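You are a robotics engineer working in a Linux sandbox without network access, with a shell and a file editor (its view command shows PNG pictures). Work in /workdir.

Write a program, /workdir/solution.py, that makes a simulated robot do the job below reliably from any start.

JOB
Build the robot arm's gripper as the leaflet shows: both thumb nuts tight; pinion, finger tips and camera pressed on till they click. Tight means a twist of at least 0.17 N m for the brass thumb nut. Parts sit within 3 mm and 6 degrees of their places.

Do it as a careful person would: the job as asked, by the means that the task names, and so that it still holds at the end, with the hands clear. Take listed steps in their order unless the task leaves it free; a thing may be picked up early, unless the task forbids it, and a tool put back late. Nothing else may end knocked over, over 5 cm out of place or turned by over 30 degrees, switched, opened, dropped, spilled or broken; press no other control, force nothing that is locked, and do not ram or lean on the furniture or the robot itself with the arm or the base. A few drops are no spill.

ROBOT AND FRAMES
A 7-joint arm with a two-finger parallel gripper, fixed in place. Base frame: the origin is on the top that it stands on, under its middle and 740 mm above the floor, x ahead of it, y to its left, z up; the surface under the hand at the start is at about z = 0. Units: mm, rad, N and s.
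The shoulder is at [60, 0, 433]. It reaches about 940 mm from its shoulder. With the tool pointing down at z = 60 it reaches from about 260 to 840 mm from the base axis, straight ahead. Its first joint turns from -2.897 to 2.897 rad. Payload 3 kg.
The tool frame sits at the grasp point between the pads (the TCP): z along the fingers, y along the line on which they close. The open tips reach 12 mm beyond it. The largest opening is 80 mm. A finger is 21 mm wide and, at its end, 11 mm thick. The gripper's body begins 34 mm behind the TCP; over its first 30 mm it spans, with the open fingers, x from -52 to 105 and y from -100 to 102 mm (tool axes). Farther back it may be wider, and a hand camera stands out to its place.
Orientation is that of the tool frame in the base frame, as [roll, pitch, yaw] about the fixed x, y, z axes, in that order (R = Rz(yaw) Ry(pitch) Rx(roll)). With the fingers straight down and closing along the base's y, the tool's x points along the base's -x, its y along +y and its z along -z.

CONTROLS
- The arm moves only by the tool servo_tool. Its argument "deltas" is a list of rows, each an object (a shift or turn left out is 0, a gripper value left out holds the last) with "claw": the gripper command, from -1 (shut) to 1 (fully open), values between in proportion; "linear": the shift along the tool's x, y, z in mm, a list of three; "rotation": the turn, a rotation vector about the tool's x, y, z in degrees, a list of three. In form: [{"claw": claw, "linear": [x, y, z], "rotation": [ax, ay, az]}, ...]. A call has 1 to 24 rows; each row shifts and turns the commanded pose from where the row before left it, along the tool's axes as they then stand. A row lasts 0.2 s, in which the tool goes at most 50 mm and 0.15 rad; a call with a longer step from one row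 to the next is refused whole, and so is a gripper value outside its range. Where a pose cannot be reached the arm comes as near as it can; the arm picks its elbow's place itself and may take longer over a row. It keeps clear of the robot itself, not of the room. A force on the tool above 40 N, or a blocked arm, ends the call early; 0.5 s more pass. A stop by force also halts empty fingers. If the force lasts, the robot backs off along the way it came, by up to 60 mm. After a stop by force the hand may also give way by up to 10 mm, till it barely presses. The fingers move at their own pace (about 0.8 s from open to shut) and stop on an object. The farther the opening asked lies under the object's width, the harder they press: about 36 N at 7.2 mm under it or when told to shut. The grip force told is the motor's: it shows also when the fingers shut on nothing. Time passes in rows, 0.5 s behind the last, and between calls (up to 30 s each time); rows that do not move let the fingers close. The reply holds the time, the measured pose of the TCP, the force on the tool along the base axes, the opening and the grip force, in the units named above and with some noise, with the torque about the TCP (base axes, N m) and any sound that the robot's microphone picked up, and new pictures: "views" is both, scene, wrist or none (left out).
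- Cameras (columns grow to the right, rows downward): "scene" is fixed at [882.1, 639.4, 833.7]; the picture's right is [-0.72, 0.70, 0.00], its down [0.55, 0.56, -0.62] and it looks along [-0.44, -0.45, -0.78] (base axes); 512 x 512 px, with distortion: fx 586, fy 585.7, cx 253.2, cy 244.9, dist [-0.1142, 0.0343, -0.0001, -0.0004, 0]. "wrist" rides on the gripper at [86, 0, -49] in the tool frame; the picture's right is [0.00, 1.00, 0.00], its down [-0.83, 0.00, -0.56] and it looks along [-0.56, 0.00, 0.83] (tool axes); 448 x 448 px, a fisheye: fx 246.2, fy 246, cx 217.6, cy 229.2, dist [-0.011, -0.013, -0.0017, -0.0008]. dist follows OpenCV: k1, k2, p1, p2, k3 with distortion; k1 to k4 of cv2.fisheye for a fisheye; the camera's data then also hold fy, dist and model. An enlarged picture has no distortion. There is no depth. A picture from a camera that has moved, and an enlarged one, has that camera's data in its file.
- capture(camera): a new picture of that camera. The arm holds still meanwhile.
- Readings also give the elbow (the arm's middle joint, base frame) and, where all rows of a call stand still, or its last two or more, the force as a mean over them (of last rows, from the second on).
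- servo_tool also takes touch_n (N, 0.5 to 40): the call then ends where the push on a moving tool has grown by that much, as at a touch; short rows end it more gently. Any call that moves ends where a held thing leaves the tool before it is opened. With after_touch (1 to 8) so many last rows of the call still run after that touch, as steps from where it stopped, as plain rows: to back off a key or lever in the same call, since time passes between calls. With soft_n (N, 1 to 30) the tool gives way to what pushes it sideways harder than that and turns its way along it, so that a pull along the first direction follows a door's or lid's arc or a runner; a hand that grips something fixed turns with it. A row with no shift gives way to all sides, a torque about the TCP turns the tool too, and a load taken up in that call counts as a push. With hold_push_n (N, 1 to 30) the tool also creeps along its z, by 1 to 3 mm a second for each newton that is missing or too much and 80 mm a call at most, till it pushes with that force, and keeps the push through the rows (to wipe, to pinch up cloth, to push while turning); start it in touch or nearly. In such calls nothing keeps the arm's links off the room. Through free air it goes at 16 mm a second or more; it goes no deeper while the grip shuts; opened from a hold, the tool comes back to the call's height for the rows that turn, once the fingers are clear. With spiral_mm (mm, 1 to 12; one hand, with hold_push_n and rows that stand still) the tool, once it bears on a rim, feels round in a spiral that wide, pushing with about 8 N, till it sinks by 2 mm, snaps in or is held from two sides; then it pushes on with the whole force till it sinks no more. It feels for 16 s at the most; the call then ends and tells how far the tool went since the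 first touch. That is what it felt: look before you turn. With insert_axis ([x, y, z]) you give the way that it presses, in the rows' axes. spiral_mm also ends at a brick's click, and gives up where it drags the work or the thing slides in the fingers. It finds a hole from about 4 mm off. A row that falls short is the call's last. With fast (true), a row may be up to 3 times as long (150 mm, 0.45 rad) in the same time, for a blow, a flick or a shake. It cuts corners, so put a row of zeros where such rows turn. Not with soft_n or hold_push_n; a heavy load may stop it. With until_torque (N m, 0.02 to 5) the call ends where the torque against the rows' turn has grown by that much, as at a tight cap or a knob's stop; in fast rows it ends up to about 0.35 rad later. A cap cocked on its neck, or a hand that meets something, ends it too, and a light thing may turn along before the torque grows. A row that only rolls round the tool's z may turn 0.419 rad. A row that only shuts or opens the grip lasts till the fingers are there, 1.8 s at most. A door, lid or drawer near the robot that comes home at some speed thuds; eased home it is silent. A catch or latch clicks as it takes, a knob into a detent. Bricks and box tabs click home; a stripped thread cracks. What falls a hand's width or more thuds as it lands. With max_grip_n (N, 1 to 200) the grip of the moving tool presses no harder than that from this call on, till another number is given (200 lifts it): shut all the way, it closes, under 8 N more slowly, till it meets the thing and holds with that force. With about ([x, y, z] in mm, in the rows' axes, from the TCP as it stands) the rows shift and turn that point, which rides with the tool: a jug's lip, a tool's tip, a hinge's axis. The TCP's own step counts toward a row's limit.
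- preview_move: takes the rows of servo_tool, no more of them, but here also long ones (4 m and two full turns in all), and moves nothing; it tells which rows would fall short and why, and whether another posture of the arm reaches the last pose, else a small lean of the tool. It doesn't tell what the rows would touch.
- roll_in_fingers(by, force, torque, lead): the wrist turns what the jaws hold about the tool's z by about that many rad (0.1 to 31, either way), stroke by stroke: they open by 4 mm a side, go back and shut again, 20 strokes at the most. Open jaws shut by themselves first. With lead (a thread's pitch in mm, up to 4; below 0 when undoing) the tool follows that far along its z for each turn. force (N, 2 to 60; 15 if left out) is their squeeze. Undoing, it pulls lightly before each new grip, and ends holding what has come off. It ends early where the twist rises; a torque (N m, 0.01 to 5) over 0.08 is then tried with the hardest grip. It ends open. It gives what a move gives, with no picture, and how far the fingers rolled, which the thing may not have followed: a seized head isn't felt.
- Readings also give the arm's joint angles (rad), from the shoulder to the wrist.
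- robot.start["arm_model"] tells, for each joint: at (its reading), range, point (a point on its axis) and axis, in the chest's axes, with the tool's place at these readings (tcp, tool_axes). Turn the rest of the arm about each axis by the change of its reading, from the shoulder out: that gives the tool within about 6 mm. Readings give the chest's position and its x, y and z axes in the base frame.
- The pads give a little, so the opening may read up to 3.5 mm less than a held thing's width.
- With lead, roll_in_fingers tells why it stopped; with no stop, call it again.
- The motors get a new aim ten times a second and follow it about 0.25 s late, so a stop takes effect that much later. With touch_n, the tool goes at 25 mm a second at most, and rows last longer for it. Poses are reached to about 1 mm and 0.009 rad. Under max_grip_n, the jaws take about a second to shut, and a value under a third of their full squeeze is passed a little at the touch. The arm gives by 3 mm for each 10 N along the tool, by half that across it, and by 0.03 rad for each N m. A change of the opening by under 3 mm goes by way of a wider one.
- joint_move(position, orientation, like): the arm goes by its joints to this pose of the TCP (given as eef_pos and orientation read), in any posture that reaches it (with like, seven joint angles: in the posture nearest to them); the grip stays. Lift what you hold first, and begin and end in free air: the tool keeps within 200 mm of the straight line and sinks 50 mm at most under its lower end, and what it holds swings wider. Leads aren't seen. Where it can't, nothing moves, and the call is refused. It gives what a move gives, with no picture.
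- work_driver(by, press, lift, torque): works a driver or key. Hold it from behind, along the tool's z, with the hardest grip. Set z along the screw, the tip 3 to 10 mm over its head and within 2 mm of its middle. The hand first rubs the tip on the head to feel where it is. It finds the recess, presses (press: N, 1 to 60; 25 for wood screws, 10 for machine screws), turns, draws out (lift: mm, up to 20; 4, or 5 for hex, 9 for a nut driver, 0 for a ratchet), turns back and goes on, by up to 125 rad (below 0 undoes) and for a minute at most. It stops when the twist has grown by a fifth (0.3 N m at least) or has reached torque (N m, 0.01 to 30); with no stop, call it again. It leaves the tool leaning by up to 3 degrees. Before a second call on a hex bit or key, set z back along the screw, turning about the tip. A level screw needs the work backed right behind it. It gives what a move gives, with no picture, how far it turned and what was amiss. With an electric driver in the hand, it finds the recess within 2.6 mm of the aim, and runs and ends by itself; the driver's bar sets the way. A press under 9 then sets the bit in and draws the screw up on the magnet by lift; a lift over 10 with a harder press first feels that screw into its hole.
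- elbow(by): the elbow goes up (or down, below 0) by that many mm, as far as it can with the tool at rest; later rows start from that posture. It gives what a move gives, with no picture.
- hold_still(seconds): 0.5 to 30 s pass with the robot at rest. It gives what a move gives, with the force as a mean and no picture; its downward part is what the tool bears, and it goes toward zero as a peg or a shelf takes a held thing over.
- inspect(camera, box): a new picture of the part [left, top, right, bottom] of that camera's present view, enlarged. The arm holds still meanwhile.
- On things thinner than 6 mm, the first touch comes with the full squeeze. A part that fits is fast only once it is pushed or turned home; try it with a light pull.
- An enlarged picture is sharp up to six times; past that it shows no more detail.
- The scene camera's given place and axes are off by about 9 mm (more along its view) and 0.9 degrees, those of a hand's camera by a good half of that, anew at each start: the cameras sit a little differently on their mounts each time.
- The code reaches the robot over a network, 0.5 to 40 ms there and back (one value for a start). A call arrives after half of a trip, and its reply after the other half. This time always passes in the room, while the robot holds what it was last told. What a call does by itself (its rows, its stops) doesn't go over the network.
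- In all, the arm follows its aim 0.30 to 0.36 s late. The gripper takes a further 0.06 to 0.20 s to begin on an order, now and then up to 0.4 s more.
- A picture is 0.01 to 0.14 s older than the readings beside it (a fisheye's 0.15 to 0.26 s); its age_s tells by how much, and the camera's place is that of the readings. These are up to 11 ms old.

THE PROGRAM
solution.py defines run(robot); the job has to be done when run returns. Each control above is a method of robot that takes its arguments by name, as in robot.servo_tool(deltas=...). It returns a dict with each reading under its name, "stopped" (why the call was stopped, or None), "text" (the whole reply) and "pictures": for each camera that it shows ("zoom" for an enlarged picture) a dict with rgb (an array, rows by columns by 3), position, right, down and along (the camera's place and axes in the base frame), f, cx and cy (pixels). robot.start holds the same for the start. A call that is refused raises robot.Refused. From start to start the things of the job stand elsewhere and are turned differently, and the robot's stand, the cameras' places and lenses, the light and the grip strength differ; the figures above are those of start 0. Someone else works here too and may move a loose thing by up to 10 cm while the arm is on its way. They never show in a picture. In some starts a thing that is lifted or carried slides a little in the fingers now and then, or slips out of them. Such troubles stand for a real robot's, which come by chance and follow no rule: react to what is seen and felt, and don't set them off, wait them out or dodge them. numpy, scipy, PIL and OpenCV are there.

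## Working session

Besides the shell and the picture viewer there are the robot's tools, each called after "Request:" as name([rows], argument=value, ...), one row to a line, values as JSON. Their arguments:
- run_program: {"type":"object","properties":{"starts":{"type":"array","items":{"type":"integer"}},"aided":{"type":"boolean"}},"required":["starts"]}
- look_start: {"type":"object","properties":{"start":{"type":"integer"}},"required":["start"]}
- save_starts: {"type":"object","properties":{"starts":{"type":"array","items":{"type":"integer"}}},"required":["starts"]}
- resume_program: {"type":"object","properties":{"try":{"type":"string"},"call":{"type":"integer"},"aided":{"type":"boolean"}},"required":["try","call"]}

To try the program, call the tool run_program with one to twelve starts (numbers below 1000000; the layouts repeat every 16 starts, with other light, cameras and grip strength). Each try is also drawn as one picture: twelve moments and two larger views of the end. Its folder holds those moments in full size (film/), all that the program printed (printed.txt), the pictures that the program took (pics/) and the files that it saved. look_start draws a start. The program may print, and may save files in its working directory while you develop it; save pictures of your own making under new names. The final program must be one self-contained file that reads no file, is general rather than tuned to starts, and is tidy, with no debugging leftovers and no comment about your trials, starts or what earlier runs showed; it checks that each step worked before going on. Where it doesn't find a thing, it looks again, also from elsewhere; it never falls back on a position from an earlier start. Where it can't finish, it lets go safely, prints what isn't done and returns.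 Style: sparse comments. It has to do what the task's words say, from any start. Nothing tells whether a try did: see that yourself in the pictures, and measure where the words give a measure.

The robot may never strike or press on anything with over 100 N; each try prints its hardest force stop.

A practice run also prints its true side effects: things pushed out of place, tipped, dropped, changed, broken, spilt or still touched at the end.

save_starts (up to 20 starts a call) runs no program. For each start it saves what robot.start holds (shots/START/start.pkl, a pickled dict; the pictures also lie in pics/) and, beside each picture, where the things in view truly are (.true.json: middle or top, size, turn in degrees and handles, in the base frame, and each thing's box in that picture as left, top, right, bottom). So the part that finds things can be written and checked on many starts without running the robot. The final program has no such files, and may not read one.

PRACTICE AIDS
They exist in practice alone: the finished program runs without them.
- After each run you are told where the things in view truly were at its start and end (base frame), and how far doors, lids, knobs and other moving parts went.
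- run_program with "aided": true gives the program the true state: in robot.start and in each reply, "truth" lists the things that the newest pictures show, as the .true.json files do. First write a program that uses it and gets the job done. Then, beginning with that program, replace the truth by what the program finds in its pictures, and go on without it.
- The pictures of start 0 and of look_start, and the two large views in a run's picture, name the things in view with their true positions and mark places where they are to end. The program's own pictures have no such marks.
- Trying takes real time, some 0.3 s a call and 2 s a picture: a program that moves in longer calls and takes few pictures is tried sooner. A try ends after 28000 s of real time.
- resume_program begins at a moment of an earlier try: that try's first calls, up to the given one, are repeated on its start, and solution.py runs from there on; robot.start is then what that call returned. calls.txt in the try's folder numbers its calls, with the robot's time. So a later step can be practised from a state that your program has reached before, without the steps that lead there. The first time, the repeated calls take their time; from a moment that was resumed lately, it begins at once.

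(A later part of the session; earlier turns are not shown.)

```bash
cd /workdir; ls dev; wc -l dev/*.py; cat dev/build.sh; cat dev/geo.py dev/models.py
```

```text
arm.py
ba0.py
base.py
build.sh
dbg.py
debug.py
exp_arm.py
exp_roll.py
exp_snap.py
exp_tight.py
geo.py
geo_old.py
house.pkl
job0.py
job1.py
layouts.pkl
mk_layouts.py
models.py
models_old.py
mont.py
plan.py
show.py
show2.py
show3.py
sight.py
t_fit.py
t_hand.py
t_house.py
t_parts.py
t_pick.py
t_plan.py
t_sc2.py
t_sc3.py
t_scene.py
t_slide.py
t_steps.py
t_survey.py
t_view.py
t_wr.py
tri.py
views10.pkl
views4.pkl
views7.pkl
views8.pkl
   276 dev/arm.py
    28 dev/ba0.py
    54 dev/base.py
    61 dev/dbg.py
    42 dev/debug.py
    56 dev/exp_arm.py
    15 dev/exp_roll.py
    27 dev/exp_snap.py
    20 dev/exp_tight.py
   321 dev/geo.py
   270 dev/geo_old.py
   238 dev/job0.py
   330 dev/job1.py
    25 dev/mk_layouts.py
    94 dev/models.py
    47 dev/models_old.py
    10 dev/mont.py
   188 dev/plan.py
    11 dev/show.py
    13 dev/show2.py
    13 dev/show3.py
   321 dev/sight.py
    17 dev/t_fit.py
    19 dev/t_hand.py
    21 dev/t_house.py
    58 dev/t_parts.py
    12 dev/t_pick.py
    24 dev/t_plan.py
     8 dev/t_sc2.py
    12 dev/t_sc3.py
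    28 dev/t_scene.py
    14 dev/t_slide.py
    16 dev/t_steps.py
    32 dev/t_survey.py
    17 dev/t_view.py
    21 dev/t_wr.py
    15 dev/tri.py
  2774 total
cd /workdir; cat dev/geo.py dev/models.py dev/sight.py dev/arm.py dev/plan.py dev/job0.py dev/debug.py dev/job1.py "$@" > solution.py; python3 -c "import ast;ast.parse(open('solution.py').read())"
import re
from contextlib import suppress
from functools import cached_property
from itertools import product

import cv2
import numpy as np
from scipy import ndimage
from scipy.spatial import ConvexHull, cKDTree
from scipy.spatial.transform import Rotation


# ---------------------------------------------------------------- frames

UP = np.array([0.0, 0.0, 1.0])


def unit(vector):
    return vector / max(np.linalg.norm(vector), 1e-9)


def turn(vector):
    return Rotation.from_rotvec(np.asarray(vector, float)).as_matrix()


def frame(place=(0, 0, 0), axes=None):
    T = np.eye(4)
    T[:3, 3] = place
    if axes is not None:
        T[:3, :3] = axes
    return T


def flat(x, y, z, yaw):
    return frame((x, y, z), turn((0, 0, yaw)))


def apply(T, points):
    return np.asarray(points, float) @ T[:3, :3].T + T[:3, 3]


def inverse(T):
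    return frame(-T[:3, :3].T @ T[:3, 3], T[:3, :3].T)


def shifted(T, by):
    return frame(T[:3, 3] + by, T[:3, :3])


def yaw_of(T):
    return np.arctan2(T[1, 0], T[0, 0])


def wrap(angle, period=2 * np.pi):
    return (angle + period / 2) % period - period / 2


def rotation_between(A, B):
    """The rotation vector, in base axes, that takes A's axes to B's."""
    return Rotation.from_matrix(B[:3, :3] @ A[:3, :3].T).as_rotvec()


# ---------------------------------------------------------------- solids

class Solid:
    """A convex body: the hull of its corners, grown by a radius."""

    def __init__(self, corners, radius=0.0):
        self.corners = np.asarray(corners, float)
        self.radius = radius


def prism(outline, z0, z1, radius=0.0):
    return Solid([(x, y, z) for z in {z0 + radius, z1 - radius} for x, y in outline], radius)


def box(x0, x1, y0, y1, z0, z1, radius=0.0):
    r = radius
    return prism([(x, y) for x in (x0 + r, x1 - r) for y in (y0 + r, y1 - r)], z0, z1, r)


def circle(x, y, r, n=36):
    a = np.arange(n) * 2 * np.pi / n
    return np.c_[x + r * np.cos(a), y + r * np.sin(a)]


def rod(x, y, r, z0, z1, radius=0.0):
    return prism(circle(x, y, r - radius), z0, z1, radius)


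def rounded(hx, hy, r):
    ring = circle(0, 0, r, 24) @ turn((0, 0, np.pi / 24))[:2, :2] / np.cos(np.pi / 24)
    return ring + np.sign(ring) * (hx - r, hy - r)


def surface(solids, spacing):
    """Points all over the faces of the solids."""
    points = []
    for solid in solids:
        hull = ConvexHull(solid.corners)
        for corners, plane in zip(solid.corners[hull.simplices], hull.equations):
            n = int(np.linalg.norm(corners - corners[[1, 2, 0]], axis=1).max() / spacing) + 1
            shares = np.array([(i, j, n - i - j) for i in range(n + 1) for j in range(n + 1 - i)]) / n
            points.append(shares @ corners + plane[:3] * solid.radius)
    points = np.concatenate(points)
    points = points[np.argsort(-np.abs(points).sum(1))]
    return points[np.unique(np.round(points / spacing), axis=0, return_index=True)[1]]


def bounds(solids):
    return (np.min([s.corners.min(0) - s.radius for s in solids], 0),
            np.max([s.corners.max(0) + s.radius for s in solids], 0))


def distance_to_block(origin, rays, solid, T, margin=0.0):
    """How far the rays go before they meet the solid's bounding box; inf where they miss it."""
    low, high = bounds([solid])
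    start, along = apply(inverse(T), origin), rays @ T[:3, :3] + 1e-9
    a, b = (low - margin - start) / along, (high + margin - start) / along
    enter, leave = np.minimum(a, b).max(1), np.maximum(a, b).min(1)
    return np.where((enter < leave) & (leave > 0), enter, np.inf)


def behind(eye, points, blocks):
    """Which of the points the blocks hide from the eye."""
    ways = np.linalg.norm(points - eye, axis=1)
    hidden = np.zeros(len(points), bool)
    for solid, T in blocks:
        hidden |= distance_to_block(eye, (points - eye) / ways[:, None], solid, T, 0.5) < ways - 3
    return hidden


# ---------------------------------------------------------------- pictures

class View:
    """A picture with its camera, and the solids of the hand where they show in it."""

    def __init__(self, picture):
        self.picture = picture
        self.rgb = np.asarray(picture['rgb'])
        self.focal = np.array([picture['f'], picture.get('fy', picture['f'])])
        self.centre = np.array([picture['cx'], picture['cy']])
        self.model = picture.get('model')
        self.dist = np.asarray(picture.get('dist', ()), float)
        axes = np.array([picture['right'], picture['down'], picture['along']], float)
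        u, _, vt = np.linalg.svd(axes)
        self.pose = frame(picture['position'], (u @ vt).T)
        self.inks = {}
        self.hand = []

    def depth(self, points):
        return (points - self.pose[:3, 3]) @ self.pose[:3, 2]

    def project(self, points):
        q = (np.atleast_2d(points) - self.pose[:3, 3]) @ self.pose[:3, :3]
        if self.model == 'fisheye':
            r = np.maximum(np.hypot(q[:, 0], q[:, 1]), 1e-9)
            t = np.arctan2(r, q[:, 2])
            xy = q[:, :2] * (t * np.polyval([*self.dist[::-1], 1], np.minimum(t * t, 2)) / r)[:, None]
        else:
            xy = q[:, :2] / np.maximum(q[:, 2:], 1e-3)
            if self.model:
                r2 = np.minimum((xy ** 2).sum(1, keepdims=True), 1)
                xy = xy * (1 + self.dist[0] * r2 + self.dist[1] * r2 ** 2)
        return xy * self.focal + self.centre

    def rays(self, pixels):
        seen = (np.atleast_2d(pixels) - self.centre) / self.focal
        if self.model == 'fisheye':
            r = np.maximum(np.linalg.norm(seen, axis=1), 1e-9)
            t = r
            for _ in range(6):
                t = r / np.polyval([*self.dist[::-1], 1], np.minimum(t * t, 2))
            q = np.c_[seen * (np.sin(t) / r)[:, None], np.cos(t)]
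        else:
            xy = seen
            for _ in range(6 if self.model else 0):
                r2 = (xy ** 2).sum(1, keepdims=True)
                xy = seen / (1 + self.dist[0] * r2 + self.dist[1] * r2 ** 2)
            q = np.c_[xy, np.ones(len(xy))]
        return q / np.linalg.norm(q, axis=1, keepdims=True) @ self.pose[:3, :3].T

    def on_level(self, pixels, z):
        rays = self.rays(pixels)
        return self.pose[:3, 3] + rays * ((z - self.pose[2, 3]) / np.minimum(rays[:, 2], -0.02))[:, None]

    def ink(self, name):
        """A one-channel picture in which the named colour is high."""
        if name not in self.inks:
            rgb = cv2.GaussianBlur(self.rgb.astype(np.float32), (0, 0), 0.8)
            r, g, b = np.moveaxis(rgb, 2, 0)
            total = r + g + b + 45
            self.inks[name] = {
                'light': lambda: total / total.mean() / 2,
                'dark': lambda: -total / total.mean() / 2,
                'black': lambda: -1.5 * (2 * g - r - b) / total - total / total.mean() / 2,
                'white': lambda: (r - 0.3 * g) / total.mean() * 2,
                'blue': lambda: (2 * b - r - g) / total,
                'warm': lambda: 2 * (r - b) / total,
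                'green': lambda: 3 * (2 * g - r - b) / total - total / total.mean() / 3,
            }[name]()
        return self.inks[name]


def sample(image, pixels):
    pixels = pixels.astype(np.float32)
    return cv2.remap(image, pixels[..., 0], pixels[..., 1], cv2.INTER_LINEAR, borderMode=cv2.BORDER_REPLICATE)


def hull_of(view, solid, T):
    """The solid's outline in the picture: corner numbers, pixels, outward normals, radius in pixels."""
    corners = apply(T, solid.corners)
    pixels = view.project(corners)
    order = cv2.convexHull(pixels.astype(np.float32), returnPoints=False)[:, 0]
    ring = pixels[order]
    sides = np.roll(ring, -1, 0) - ring
    normals = np.c_[sides[:, 1], -sides[:, 0]] / np.maximum(np.linalg.norm(sides, axis=1, keepdims=True), 1e-9)
    return order, ring, normals, solid.radius * view.focal[0] / max(view.depth(corners.mean(0)), 1)


def within(hull, pixels, margin):
    _, ring, normals, radius = hull
    return (pixels @ normals.T - (ring * normals).sum(1)).max(1) < radius + margin


def outline(view, solids, T, hiding=(), spacing=4.0):
    """Points on the joint outline of the solids: in their frame, normals in the picture, radii."""
    hulls = [hull_of(view, s, T) for s in solids]
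    points, normals, radii, owner = [], [], [], []
    for i, (solid, (order, ring, outward, _)) in enumerate(zip(solids, hulls)):
        ends = np.r_[0, np.cumsum(np.linalg.norm(np.roll(ring, -1, 0) - ring, axis=1))]
        at = np.linspace(0, ends[-1], int(np.clip(ends[-1] / spacing, 4, 400)), endpoint=False) + 1e-3
        side = np.clip(np.searchsorted(ends, at) - 1, 0, len(order) - 1)
        share = ((at - ends[side]) / np.maximum(np.diff(ends)[side], 1e-9))[:, None]
        points.append(solid.corners[order[side]] * (1 - share) + solid.corners[np.roll(order, -1)[side]] * share)
        normals.append(outward[side])
        radii.append(np.full(len(at), solid.radius))
        owner.append(np.full(len(at), i))
    points, normals, radii, owner = map(np.concatenate, (points, normals, radii, owner))
    pixels = edge_pixels(view, apply(T, points), normals, radii)
    keep = ((pixels > 4) & (pixels < np.array(view.rgb.shape[1::-1]) - 5)).all(1)
    for i, hull in enumerate(hulls):
        keep &= (owner == i) | ~within(hull, pixels + 2 * normals, 0.3)
    for solid, place in view.hand:
        keep &= ~within(hull_of(view, solid, place), pixels, 5)
    keep &= ~behind(view.pose[:3, 3], apply(T, points), hiding)
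    return points[keep], normals[keep], radii[keep]


def edge_pixels(view, points, normals, radii):
    """Where rounded edges show: a sphere off the lens axis is drawn wider."""
    rays = points - view.pose[:3, 3]
    across = np.c_[-normals[:, 1], normals[:, 0], np.zeros(len(normals))] @ view.pose[:3, :3].T
    out = np.cross(across, rays)
    out /= np.maximum(np.linalg.norm(out, axis=1, keepdims=True), 1e-9)
    return view.project(points + out * radii[:, None])


def find_edges(view, ink, pixels, normals, reach):
    """The offsets along the normals at which the ink drops most, and the size of the drop."""
    steps = np.arange(-reach - 3, reach + 3.1, 0.5)
    line = pixels[:, None] + normals[:, None] * steps[:, None]
    side = np.c_[-normals[:, 1], normals[:, 0]][:, None]
    level = sum(sample(view.ink(ink), line + k * side) for k in (-1, 0, 1)) / 3
    drop = level[:, :-4] - level[:, 4:]
    at = steps[2:-2]
    best = np.argmax((drop * np.exp(-0.5 * (at / (reach + 1)) ** 2))[:, 2:-2], axis=1) + 2
    rows = np.arange(len(pixels))
    strength = drop[rows, best]
    colour = sum(sample(view.rgb.astype(np.float32), line + k * side) for k in (-1, 0, 1))
    change = np.linalg.norm(colour[:, :-4] - colour[:, 4:], axis=2)
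    near = best[:, None] + np.arange(-2, 3)
    best = np.clip(best + np.argmax(change[rows[:, None], near], axis=1) - 2, 1, len(at) - 2)
    a, b, c = (change[rows, best + k] for k in (-1, 0, 1))
    return at[best] + 0.25 * np.clip((a - c) / np.minimum(a - 2 * b + c, -1e-6), -2, 2), strength


def fit_edges(scene, start, spread, reaches=(12, 8, 5, 3, 3)):
    """Fits parameters so that model outlines meet the edges in pictures.

    scene(x) lists (view, pose, features, hiding), a feature being (solids, ink); spread is
    how far each parameter is expected to lie from its start. Returns the parameters, the
    share of the outline that was matched, and the parameters' standard errors.
    """
    start, spread = np.asarray(start, float), np.asarray(spread, float)
    x = start.copy()
    step = np.minimum(spread * 1e-3, 1e-3)
    for reach in reaches:
        marks = []
        for i, (view, T, features, hiding) in enumerate(scene(x)):
            found = []
            for solids, ink in features:
                points, normals, radii = outline(view, solids, T, hiding)
                if len(points):
                    pixels = edge_pixels(view, apply(T, points), normals, radii)
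                    offset, strength = find_edges(view, ink, pixels, normals, reach)
                    bulge = ((pixels - view.project(apply(T, points))) * normals).sum(1)
                    leeway = np.maximum(0.45 * view.focal[0] / np.linalg.norm(apply(T, points) - view.pose[:3, 3], axis=1), 1.5)
                    found.append((points, normals, (pixels * normals).sum(1) + offset - bulge, strength, leeway))
            if found:
                marks.append((i, *map(np.concatenate, zip(*found))))
        if not marks:
            return x, 0.0, spread

        def misses(x):
            now = scene(x)
            return np.concatenate([(now[i][0].project(apply(now[i][1], p)) * n).sum(1) - at for i, p, n, at, *_ in marks])

        trust = np.clip((np.concatenate([m[4] for m in marks]) - 0.01) / 0.05, 0, 1)
        miss = misses(x)
        J = np.array([(misses(x + d) - miss) / d.sum() for d in np.diag(step)]).T
        move = np.zeros(len(x))
        for scale in np.geomspace(reach, max(reach / 4, 0.7), 8):
            left = miss + J @ move
            weight = trust / (1 + (left / scale) ** 2) ** 2 / 9
            H = J.T @ (J * weight[:, None]) + np.diag(spread ** -2.0)
            move = -np.linalg.solve(H, J.T @ (miss * weight) + (x - start) / spread ** 2)
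        x = x + move
    scene(x)
    matched = np.mean((np.abs(miss + J @ move) < np.concatenate([m[5] for m in marks])) & (trust > 0.3))
    return x, matched, np.sqrt(np.diag(np.linalg.inv(H)))


# ---------------------------------------------------------------- the kit
# Each part has its origin on its underside. The housing's is on the table, under the servo's
# shaft, with the camera's peg at +x, +y.

DECK, RIM, POST_TOP, STUD_TOP = 34.8, 40.5, 59.5, 74.6
STUDS = (46.0, -46.0)
PEG = (50.0, 48.0)
JAW_POST = 38.0


def jaw_solids():
    teeth = [prism([(x - 2.1, 18.8), (x + 2.1, 18.8), (x + 0.5, 14.1), (x - 0.5, 14.1), (x, 21)], 0, 24)
             for x in -72.7 + 2 * np.pi * np.arange(12)]
    return [box(-76, 5, 18.8, 30.9, 0, 24), box(-5, 5, -8, 20, 14.5, 24), box(-5, 5, -8, 8, 14.5, 43.8),
            box(-2.9, 2.9, -5, 5, 42, 56.8, 0.5), *teeth]


def pinion_solids():
    tooth = np.array([(12.5, -1.7), (12.5, 1.7), (16, 1.35), (16, -1.35), (17.9, 0.5), (17.9, -0.5)])
    return [rod(0, 0, 13.5, 1, 11.2), *[prism(tooth @ turn((0, 0, k * np.pi / 8))[:2, :2], 1, 11.2) for k in range(16)]]


SOLIDS = {
    'housing': [box(-83.8, 83.8, -58, 58, 0, 6), prism(rounded(66, 57, 6.5), 6, DECK),
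                *[rod(0, y, 7.4, DECK, POST_TOP) for y in STUDS], *[rod(0, y, 2.9, POST_TOP, STUD_TOP, 0.5) for y in STUDS],
                *[box(*sides, DECK, RIM) for sides in ((-66, 66, 31.4, 34.9), (-66, 66, -34.9, -31.4), (62, 66, -34.9, 34.9),
                                                       (-66, -62, -34.9, 34.9), (20, 62, -13.7, 13.7), (-62, -40, -13.7, 13.7))]],
    'peg': [box(PEG[0] - 4, PEG[0] + 4, PEG[1] - 4, PEG[1] + 4, DECK, 46.4, 0.4)],
    'servo': [box(-30, 10, -10, 10, 0, 37.2, 0.5), box(-37, 17, -9.8, 9.8, 27.8, 29.8, 0.3),
              rod(0, 0, 6.3, 36, 39.6), rod(0, 0, 3, 39.1, 46.2, 0.5)],
    'pinion': pinion_solids(),
    'jaw': jaw_solids(),
    'bridge': [prism(rounded(18.5, 56.5, 8.5), 0, 4, 0.5), box(-8, 8, -14, 14, 0, 16, 1)],
    'nut': [rod(0, 0, 12.15, 4.5, 14), rod(0, 0, 7, 0, 5)],
    'tip': [box(-7.5, 7.5, -10, 10, 0, 23.2, 1.8)],
    'camera': [box(-9, 9, -9, 9, 0, 22.3, 1.6), rod(0, 0, 6.5, 21, 27.8, 0.5)],
    'leaflet': [box(-210, 210, -3, 0, 0, 297)],
    'wall': [box(-900, 900, -262, -260, 0, 600)],
    'stand': [box(-180, 147, -135, 215, 70, 100), rod(0, 0, 109, 0, 70)],
}
LEAFLET_LEAN = frame(axes=turn((0.47, 0, 0)))
POCKET = box(-30.5, 10.5, -10.5, 10.5, DECK, DECK)

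# Outlines that show as edges, each with the ink that is higher inside it.
FEATURES = {
    'housing': [(SOLIDS['housing'], 'white'), (SOLIDS['peg'], 'dark'), ([POCKET], 'dark'),
                ([box(20.1, 62, -13.7, 13.7, 40.2, 40.2)], 'light'), ([box(-62, -40.1, -13.7, 13.7, 40.2, 40.2)], 'light'),
                ([box(-62, 62, -31.4, 31.4, RIM, RIM)], 'dark')],
    'servo': [(SOLIDS['servo'][:3], 'dark'), (SOLIDS['servo'][3:], 'warm')],
    'pinion': [(SOLIDS['pinion'], 'warm')],
    'jaw': [(SOLIDS['jaw'], 'blue')],
    'bridge': [(SOLIDS['bridge'], 'black'), ([rod(0, y, 3.5, 4, 4) for y in STUDS], 'dark')],
    'nut': [(SOLIDS['nut'], 'warm'), ([rod(0, 0, 3.65, 14, 14)], 'dark')],
    'tip': [(SOLIDS['tip'], 'warm')],
    'camera': [(SOLIDS['camera'][:1], 'green'), (SOLIDS['camera'][1:], 'black')],
}
OUTLINES = {kind: features[:1] if kind in ('bridge', 'nut') else features for kind, features in FEATURES.items()}
SOCKETS = {'tip': (2.9, 5, 0), 'pinion': (3, 3, 1)}
COUNT = {'bridge': 1, 'servo': 1, 'pinion': 1, 'jaw': 2, 'nut': 2, 'tip': 2, 'camera': 1}
SYMMETRY = {'housing': 2, 'servo': 1, 'pinion': 16, 'jaw': 1, 'bridge': 2, 'nut': 24, 'tip': 2, 'camera': 4}
SURFACES = {kind: surface(solids, {'leaflet': 12, 'wall': 35, 'stand': 8}.get(kind, 3)) for kind, solids in SOLIDS.items()}
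SURFACES['bridge'] = surface([box(-18.5, 18.5, -56.5, 56.5, 0, 4), SOLIDS['bridge'][1]], 3)


class Thing:
    def __init__(self, kind, pose, score=1.0, disturbed=False):
        self.kind, self.pose, self.score, self.disturbed = kind, pose, score, disturbed
        self.grade = 0.0

    def overlaps(self, other):
        large = {self.kind, other.kind} <= {'servo', 'bridge'} or self.kind == other.kind == 'jaw'
        return np.linalg.norm((self.middle - other.middle)[:2]) < (30 if large else 12)

    @property
    def middle(self):
        return apply(self.pose, np.mean(bounds(SOLIDS[self.kind]), 0))

    @property
    def tilt(self):
        return np.arccos(np.clip(self.pose[2, 2], -1, 1))

    @property
    def radius(self):
        return np.linalg.norm(np.ptp(SURFACES[self.kind], axis=0)) / 2

    @property
    def points(self):
        return apply(self.pose, SURFACES[self.kind])

    @property
    def blocks(self):
        return [(solid, self.pose) for solid in SOLIDS[self.kind][:8 if self.kind == 'housing' else 4]]
```

```bash
cd /workdir; cat dev/sight.py
```

```text
# ---------------------------------------------------------------- finding things

def table_tint(view):
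    """The table's colour in this picture, or None if too little of it shows."""
    all_tints, tint = tints(view)[::3, ::3].reshape(-1, 3), np.array([-0.3, -0.08, 0])
    for spread in (0.15, 0.09, 0.09):
        near = all_tints[(np.linalg.norm((all_tints - tint)[:, :2], axis=1) < spread) & (all_tints[:, 2] > 3.7)]
        if len(near) < 0.03 * len(all_tints):
            return None
        tint = np.median(near, 0)
    return tint


def tints(view):
    r, g, b = np.moveaxis(np.log(cv2.GaussianBlur(view.rgb.astype(np.float32), (0, 0), 0.6) + 8), 2, 0)
    return np.dstack([r - g, b - g, g])


def colour_masks(view, table):
    red, blue, light = np.moveaxis(tints(view) - table, 2, 0)
    hue, strength = np.degrees(np.arctan2(blue, red)), np.hypot(red, blue)
    bare = ((strength < 0.1) & (light > -0.9)).astype(np.float32)
    light = light - cv2.blur(light * bare, (81, 81)) / (cv2.blur(bare, (81, 81)) + 0.01)
    plain = (hue > -8) & (hue < 58) & (strength > 0.16) & (strength < 0.48)
    grey = (red > -0.06) & (strength < 0.48) & (light < np.where(plain, -0.02, -0.7))
    return {
        'table': (strength < 0.12) & (light > -0.65),
        'white': plain & (light > -0.3),
        'servo': grey,
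        'bridge': grey,
        'jaw': (hue > 75) & (hue < 135) & (strength > 0.3),
        'tip': (hue > -12) & (hue < 15) & (strength > 0.55),
        'pinion': (hue > -40) & (hue < -12) & (strength > 0.45),
        'nut': (hue > -85) & (hue < -40) & (strength > 0.35),
        'camera': (hue > -178) & (hue < -115) & (strength > 0.13) & (light < 0.1),
    }


def evidence_for(kind, masks):
    """+1 where the picture has the kind's colour, below 0 where the kind cannot be, 0 where it does not tell."""
    coloured = np.any([masks[other] for other in ('jaw', 'tip', 'pinion', 'nut', 'camera')], 0)
    evidence = np.where(masks[kind], 1, np.where(coloured, -0.2, -1)).astype(np.float32)
    if kind in ('camera', 'servo', 'nut'):
        evidence[(evidence < 0) & ~masks['table']] = 0
    if kind == 'camera':
        evidence[evidence < 0] = -0.4
        evidence[masks['servo']] = 0.7
    return evidence


def covered(view, blocks, margin, nearer=1e6):
    """The pixels in which any of the blocks shows, or the rim of the lens."""
    rows, columns = view.rgb.shape[:2]
    grid = np.stack(np.meshgrid(np.arange(1.5, columns, 4), np.arange(1.5, rows, 4)), -1)
    rays = view.rays(grid.reshape(-1, 2))
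    hit = rays @ view.pose[:3, 2] < 0.56
    for solid, T in blocks:
        hit |= distance_to_block(view.pose[:3, 3], rays, solid, T, margin) < nearer
    return cv2.resize(hit.reshape(grid.shape[:2]).astype(np.float32), (columns, rows)) > 0.3


def silhouette(view, solids, T, scale=1.0):
    """The solids drawn on a small patch, and the patch's corner in the scaled picture."""
    rings = [view.project(apply(T, s.corners + s.radius * np.sign(s.corners - s.corners.mean(0)))) * scale for s in solids]
    corner = np.floor(np.concatenate(rings).min(0)).astype(int) - 5
    size = np.clip(np.ceil(np.concatenate(rings).max(0)).astype(int) + 6 - corner, 1, 2000)
    patch = np.zeros(size[::-1], np.uint8)
    for ring in rings:
        cv2.fillConvexPoly(patch, cv2.convexHull(np.round((ring - corner) * 16).astype(np.int32)), 1, shift=4)
    return patch, corner


def cut(image, corner, size):
    """A part of the image; zero where it lies outside."""
    shift = np.float32([[1, 0, -corner[0]], [0, 1, -corner[1]]])
    return cv2.warpAffine(image, shift, (int(size[0]), int(size[1])), flags=cv2.INTER_NEAREST)


class Stencil:
    """Slides a kind's silhouette over the evidence near a place."""

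    def __init__(self, view, evidence, kind, place):
        self.view, self.kind = view, kind
        self.per_mm = np.linalg.norm(np.diff(view.project([place, place + view.pose[:3, 0]]), axis=0))
        self.scale = scale = min(1.0, 55 / (np.linalg.norm(np.subtract(*bounds(SOLIDS[kind]))) * self.per_mm))
        self.small = cv2.warpAffine(cv2.GaussianBlur(evidence, (0, 0), 0.4 / scale), np.float32([[scale, 0, 0], [0, scale, 0]]),
                                    tuple(int(n * scale) + 1 for n in evidence.shape[::-1]))

    def slide(self, T, reach):
        """The best score within reach, and the shift in pixels that gives it."""
        slack = int(reach * self.per_mm * self.scale) + 2
        patch, corner = silhouette(self.view, SOLIDS[self.kind], T, self.scale)
        ring = cv2.dilate(patch, np.ones((7, 7), np.uint8)) - patch
        near = cut(self.small, corner - slack, np.array(patch.shape[::-1]) + 2 * slack)
        score = (cv2.matchTemplate(near, patch.astype(np.float32), cv2.TM_CCORR)
                 - cv2.matchTemplate(np.maximum(near, 0), ring.astype(np.float32), cv2.TM_CCORR)) / max(patch.sum(), 1)
        _, top, _, at = cv2.minMaxLoc(score)
        return top, (np.array(at) - slack) / self.scale


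def match(view, evidence, kind, poses, reach):
    """The kind in that one of the poses, shifted on the level, whose silhouette fits the evidence best."""
    stencil = Stencil(view, evidence, kind, Thing(kind, poses[0]).middle)
    score, shift, T = max(((*stencil.slide(T, reach), T) for T in poses), key=lambda option: option[0])
    middle = Thing(kind, T).middle
    return Thing(kind, shifted(T, view.on_level(view.project(middle) + shift, middle[2])[0] - middle), score)


def turned_poses(kind, place, count=24):
    """The kind upright with its middle over place, in all turns that look different."""
    middle = np.mean(bounds(SOLIDS[kind]), 0) * (1, 1, 0)
    period = 2 * np.pi / SYMMETRY[kind]
    turns = 1 if kind == 'nut' else max(count // SYMMETRY[kind], 4)
    return [flat(*place[:2], 0, k * period / turns) @ frame(-middle) for k in range(turns)]


def refine(view, thing, hiding=(), reaches=(8, 5, 3, 3)):
    """The thing after a fit of its place and turn; its score is the share of its outline found."""
    def pose(x):
        return shifted(thing.pose, (x[0], x[1], 0)) @ frame(axes=turn(thing.pose[2, :3] * x[2]))
    x, matched, _ = fit_edges(lambda x: [(view, pose(x), FEATURES[thing.kind], hiding)], np.zeros(3), (4, 4, 0.15), reaches)
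    return Thing(thing.kind, pose(x), matched)


def find_slide(view, held):
    """How a held part has moved since it showed at that pose in the tool frame, and the share of its outline found.

    The pads leave it little freedom but to sink and to swing about their closing line.
    """
    sinking = -view.tool[2, :3] * (1, 0, 1)

    def slide(x):
        return frame(x[0] * sinking + (x[1], x[2], 0), turn((0, x[3], 0)))

    def attempt(sunk, freedom, reaches):
        x, matched, _ = fit_edges(lambda x: [(view, view.tool @ slide(x) @ held.pose, FEATURES[held.kind], ())],
                                  (sunk, 0, 0, 0), freedom * np.array([3, 0.4, 0.2, 0.05]), reaches)
        return slide(x), matched

    unmoved = attempt(0, 0.01, (3,))
    moved = max((attempt(sunk, 1, (14, 9, 6, 4, 3)) for sunk in (0, 3, 6, 9)), key=lambda option: option[1])
    return moved if moved[1] > unmoved[1] + 0.12 else unmoved


def with_shaft(view, brass, T, score):
    """A servo at T, scored by whether brass shows where its shaft would be."""
    patch, corner = silhouette(view, [rod(0, 0, 6, 38, 47)], T)
    return Thing('servo', T, score + (0.1 if cut(brass.astype(np.uint8), corner, patch.shape[::-1])[patch > 0].any() else -0.2))


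def spot(view, table, hiding, kinds=COUNT):
    """The loose parts that stand on the table in this picture."""
    masks = colour_masks(view, table)
    blind = covered(view, hiding, 3)
    found = []
    for kind in kinds:
        low, high = bounds(SOLIDS[kind])
        evidence = evidence_for(kind, masks) * ~blind
        tried = ~masks[kind]
        for _ in range(12):
            count, labels, stats, centres = cv2.connectedComponentsWithStats(((evidence > 0) & ~tried).astype(np.uint8))
            places = view.on_level(centres, 0.4 * high[2])
            area = stats[:, 4] * (np.linalg.norm(places - view.pose[:3, 3], axis=1) / view.focal[0]) ** 2
            area /= np.prod(np.sort(high - low)[1:])
            likely = [i for i in range(1, count) if 0.1 < area[i] < 5 and stats[i, 4] > 12 and np.hypot(*places[i, :2]) < 1050]
            if not likely:
                break
            i = min(likely, key=lambda i: abs(np.log(area[i] / 0.8)))
            thing = match(view, evidence, kind, turned_poses(kind, places[i]), 0.5 * np.linalg.norm(high - low))
            thing = match(view, evidence, kind, [thing.pose @ flat(0, 0, 0, a) for a in (0, -0.13, -0.065, 0.065, 0.13)], 8)
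            if kind == 'servo':
                thing = max((with_shaft(view, masks['nut'], T, thing.score)
                             for T in (thing.pose, thing.pose @ flat(-20, 0, 0, np.pi))), key=lambda t: t.score)
            patch, corner = silhouette(view, SOLIDS[kind], thing.pose)
            ring = cv2.dilate(patch, np.ones((9, 9), np.uint8)) > patch
            on_table = cut(masks['table'].astype(np.uint8), corner, patch.shape[::-1])[ring].mean()
            if thing.score > 0.3 and on_table > 0.25:
                found.append(thing)
                taken = cut(cv2.dilate(patch, np.ones((3, 3), np.uint8)), -corner, blind.shape[::-1]) > 0
                evidence[taken] = 0
                blind |= taken & (kind == 'bridge' and thing.score > 0.55)
            else:
                tried |= labels == i
    kept = []
    for thing in sorted(found, key=lambda t: -t.score):
        if not any(thing.overlaps(other) for other in kept):
            kept.append(thing)
    return kept


def all_turns(kind):
    """Orientations some 22 degrees apart, without those that look alike."""
    sector = 2 * np.pi / SYMMETRY[kind] - 0.05
    ups = [up for up in product((-1, -0.4, 0, 0.4, 1), repeat=3)
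           if np.abs(up).max() == 1 and np.arctan2(up[1], up[0]) % (2 * np.pi) < sector]
    tilts = [turn(unit(np.cross(up, UP) + (1e-6, 0, 0)) * np.arccos(unit(np.array(up))[2])) for up in ups]
    return [turn((0, 0, k * np.pi / 8)) @ tilt for tilt in tilts for k in range(16)]


def lumps(views, evidences, place, hiding):
    """The middles of the spaces near place that the pictures show filled, the largest first."""
    cells = np.moveaxis(np.mgrid[-96:97:4, -96:97:4, 2:120:4], 0, -1) + np.r_[place[:2], 0]
    points, votes = cells.reshape(-1, 3), []
    for view, evidence in zip(views, evidences):
        vote = sample(np.pad(evidence, 1), view.project(points).reshape(len(cells), -1, 2) + 1).ravel()
        votes.append(vote * ~behind(view.pose[:3, 3], points, hiding))
    filled = ((np.array(votes) > 0.4).sum(0) > 1) & (np.min(votes, 0) > -0.3)
    labels, count = ndimage.label(filled.reshape(cells.shape[:3]))
    sizes = np.bincount(labels.ravel())[1:]
    return [cells[labels == i + 1].mean(0) for i in np.argsort(-sizes) if sizes[i] > 20]


def socket_shown(view, thing):
    """From 1 if the picture shows the part's socket where it would be, to -1 if it should but does not."""
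    if thing.kind not in SOCKETS or -thing.pose[:3, 2] @ unit(view.pose[:3, 3] - thing.pose[:3, 3]) < 0.3:
        return 0.0
    hx, hy, z = SOCKETS[thing.kind]
    inner, outer = (sample(view.ink('light'), view.project(apply(thing.pose, np.c_[ring, np.full(36, z)]))[None])
                    for ring in (circle(0, 0, 0.6) * (hx, hy), circle(0, 0, 1) * (hx + 2.5, hy + 2.5)))
    return np.clip((0.85 - inner.mean() / outer.mean()) / 0.12, -1, 1)


def fit_lying(views, evidences, kind, place, hiding):
    """The kind near place, turned in whatever way fits the pictures best."""
    stencils = []
    for view, evidence in zip(views, evidences):
        hidden = covered(view, hiding, 1, np.linalg.norm(view.pose[:3, 3] - place) - 10)
        stencils.append(Stencil(view, np.where(hidden, np.maximum(evidence, 0), evidence), kind, place))
    centre = SURFACES[kind].mean(0)

    def placed(axes, place, reach):
        scores, shifts = zip(*[stencil.slide(frame(place - axes @ centre, axes), reach) for stencil in stencils])
        rays = [view.rays(view.project(place) + shift)[0] for view, shift in zip(views, shifts)]
        across = [(np.eye(3) - np.outer(ray, ray)) * max(score, 0.01) for ray, score in zip(rays, scores)]
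        return np.mean(scores), axes, np.linalg.solve(sum(across), sum(A @ view.pose[:3, 3] for A, view in zip(across, views)))

    def polished(axes, place):
        for step in (0.2, 0.12, 0.07):
            _, axes, place = max((placed(turn(step * np.array(way)) @ axes, place, 3) for way in product((0, -1, 1), repeat=3)),
                                 key=lambda option: option[0])

        def pose(x):
            return frame(place + x[:3], turn(x[3:]) @ axes) @ frame(-centre)
        x, matched, _ = fit_edges(lambda x: [(view, pose(x), OUTLINES[kind], hiding) for view in views], np.zeros(6),
                                  (2, 2, 2, 0.12, 0.12, 0.12), (8, 5, 3, 3))
        thing = Thing(kind, pose(x))
        thing.score = (matched + np.mean([stencil.slide(thing.pose, 0)[0] for stencil in stencils])) / 2
        return thing

    starts = []
    for _, axes, middle in sorted((placed(axes, place, 10) for axes in all_turns(kind)), key=lambda option: -option[0])[:60]:
        alike = 2 if SYMMETRY[kind] > 2 else [0, 2]
        if len(starts) < 8 and all(np.abs((axes.T @ other)[alike, alike]).min() < 0.88 or axes[:, 2] @ other[:, 2] < 0 for other, _ in starts):
            starts.append((axes, middle))
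    things = [polished(*start) for start in starts]
    DEBUG(options=things)
    return max(things, key=lambda thing: thing.score + 0.05 * sum(socket_shown(view, thing) for view in views) + 0.02 * (thing.tilt < 0.12))


def find_lying(views, table, kind, place, others):
    """The part of the kind near place, however and on whatever it lies; None if there is none."""
    dark = ('servo', 'bridge', 'camera', 'peg', 'stand')
    alike = [block for thing in others if thing.kind in (kind, 'leaflet') or {kind, thing.kind} <= set(dark) for block in thing.blocks]
    hiding = [block for thing in others if thing.kind != 'wall' for block in thing.blocks]
    evidences = []
    for view in views:
        tint = table_tint(view)
        evidences.append(evidence_for(kind, colour_masks(view, table if tint is None else tint)) * ~covered(view, alike + view.hand, 2))
    for middle in lumps(views, evidences, place, hiding)[:3]:
        thing = fit_lying(views, evidences, kind, middle, hiding)
        if thing.score > 0.45:
            return thing
    return None


CELL = 5.0
GROUND = np.dstack([*np.meshgrid(*[np.arange(-220, 220) * CELL] * 2), np.zeros((440, 440))])


def ground_map(view, image, z=0.0):
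    """The image as seen from above, at a level, in the cells of GROUND."""
    places = GROUND + (0, 0, z)
    pixels = view.project(places.reshape(-1, 3)).reshape(*places.shape[:2], 2)
    seen = ((pixels > 0) & (pixels < np.array(image.shape[::-1]) - 1)).all(2) & (view.depth(places) > 50)
    return sample(image.astype(np.float32), pixels) * seen


def find_housing(view, table):
    """A white block with table all round it; which end is which is left open."""
    masks = colour_masks(view, table)
    radius = np.hypot(*np.mgrid[-28:29, -28:29]) * CELL
    disc, ring = radius < 55, (radius > 112) & (radius < 140)
    white, green = ground_map(view, masks['white'], 20), ground_map(view, masks['table'], 20)
    score = cv2.filter2D(white, -1, disc / disc.sum()) * cv2.filter2D(green, -1, ring / ring.sum())
    place = GROUND[np.unravel_index(np.argmax(score), score.shape)]
    evidence = np.where(masks['white'], 1, np.where(masks['table'], -1, 0.2)).astype(np.float32)
    housing = match(view, evidence, 'housing', turned_poses('housing', place, 48), 40)
    return housing if score.max() > 0.35 and housing.score > 0.5 else None


def find_leaflet(view, table, housing):
    """The leaflet, by its lower edge: white behind it, table in front and beyond both ends."""
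    masks = colour_masks(view, table)
    white, green = ground_map(view, masks['white']), ground_map(view, masks['table'])
    row, column = np.round(housing.pose[1::-1, 3] / CELL + len(white) / 2).astype(int)
    white, green, places = (m[max(row - 130, 0):row + 130, max(column - 130, 0):column + 130] for m in (white, green, GROUND))
    down_rows, across = np.mgrid[-52:53, -52:53] * CELL
    best, found = 0.45, None
    for yaw in np.radians(np.arange(0, 360, 3)):
        x, y = across * np.cos(yaw) + down_rows * np.sin(yaw), down_rows * np.cos(yaw) - across * np.sin(yaw)
        behind, front = (np.abs(x) < 205) & (y < 0) & (y > -45), (np.abs(x) < 210) & (y > 0) & (y < 20)
        ends = (np.abs(np.abs(x) - 230) < 18) & (np.abs(y + 5) < 8)
        score = (cv2.filter2D(white, -1, behind / behind.sum())
                 * cv2.filter2D(green, -1, 0.7 * front / front.sum() + 0.3 * ends / ends.sum()))
        score *= (housing.pose[:2, 3] - places[..., :2]) @ (-np.sin(yaw), np.cos(yaw)) > 60
        if score.max() > best:
            best = score.max()
            found = Thing('leaflet', flat(*places[np.unravel_index(np.argmax(score), score.shape)], yaw) @ LEAFLET_LEAN, best)
    return found
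```

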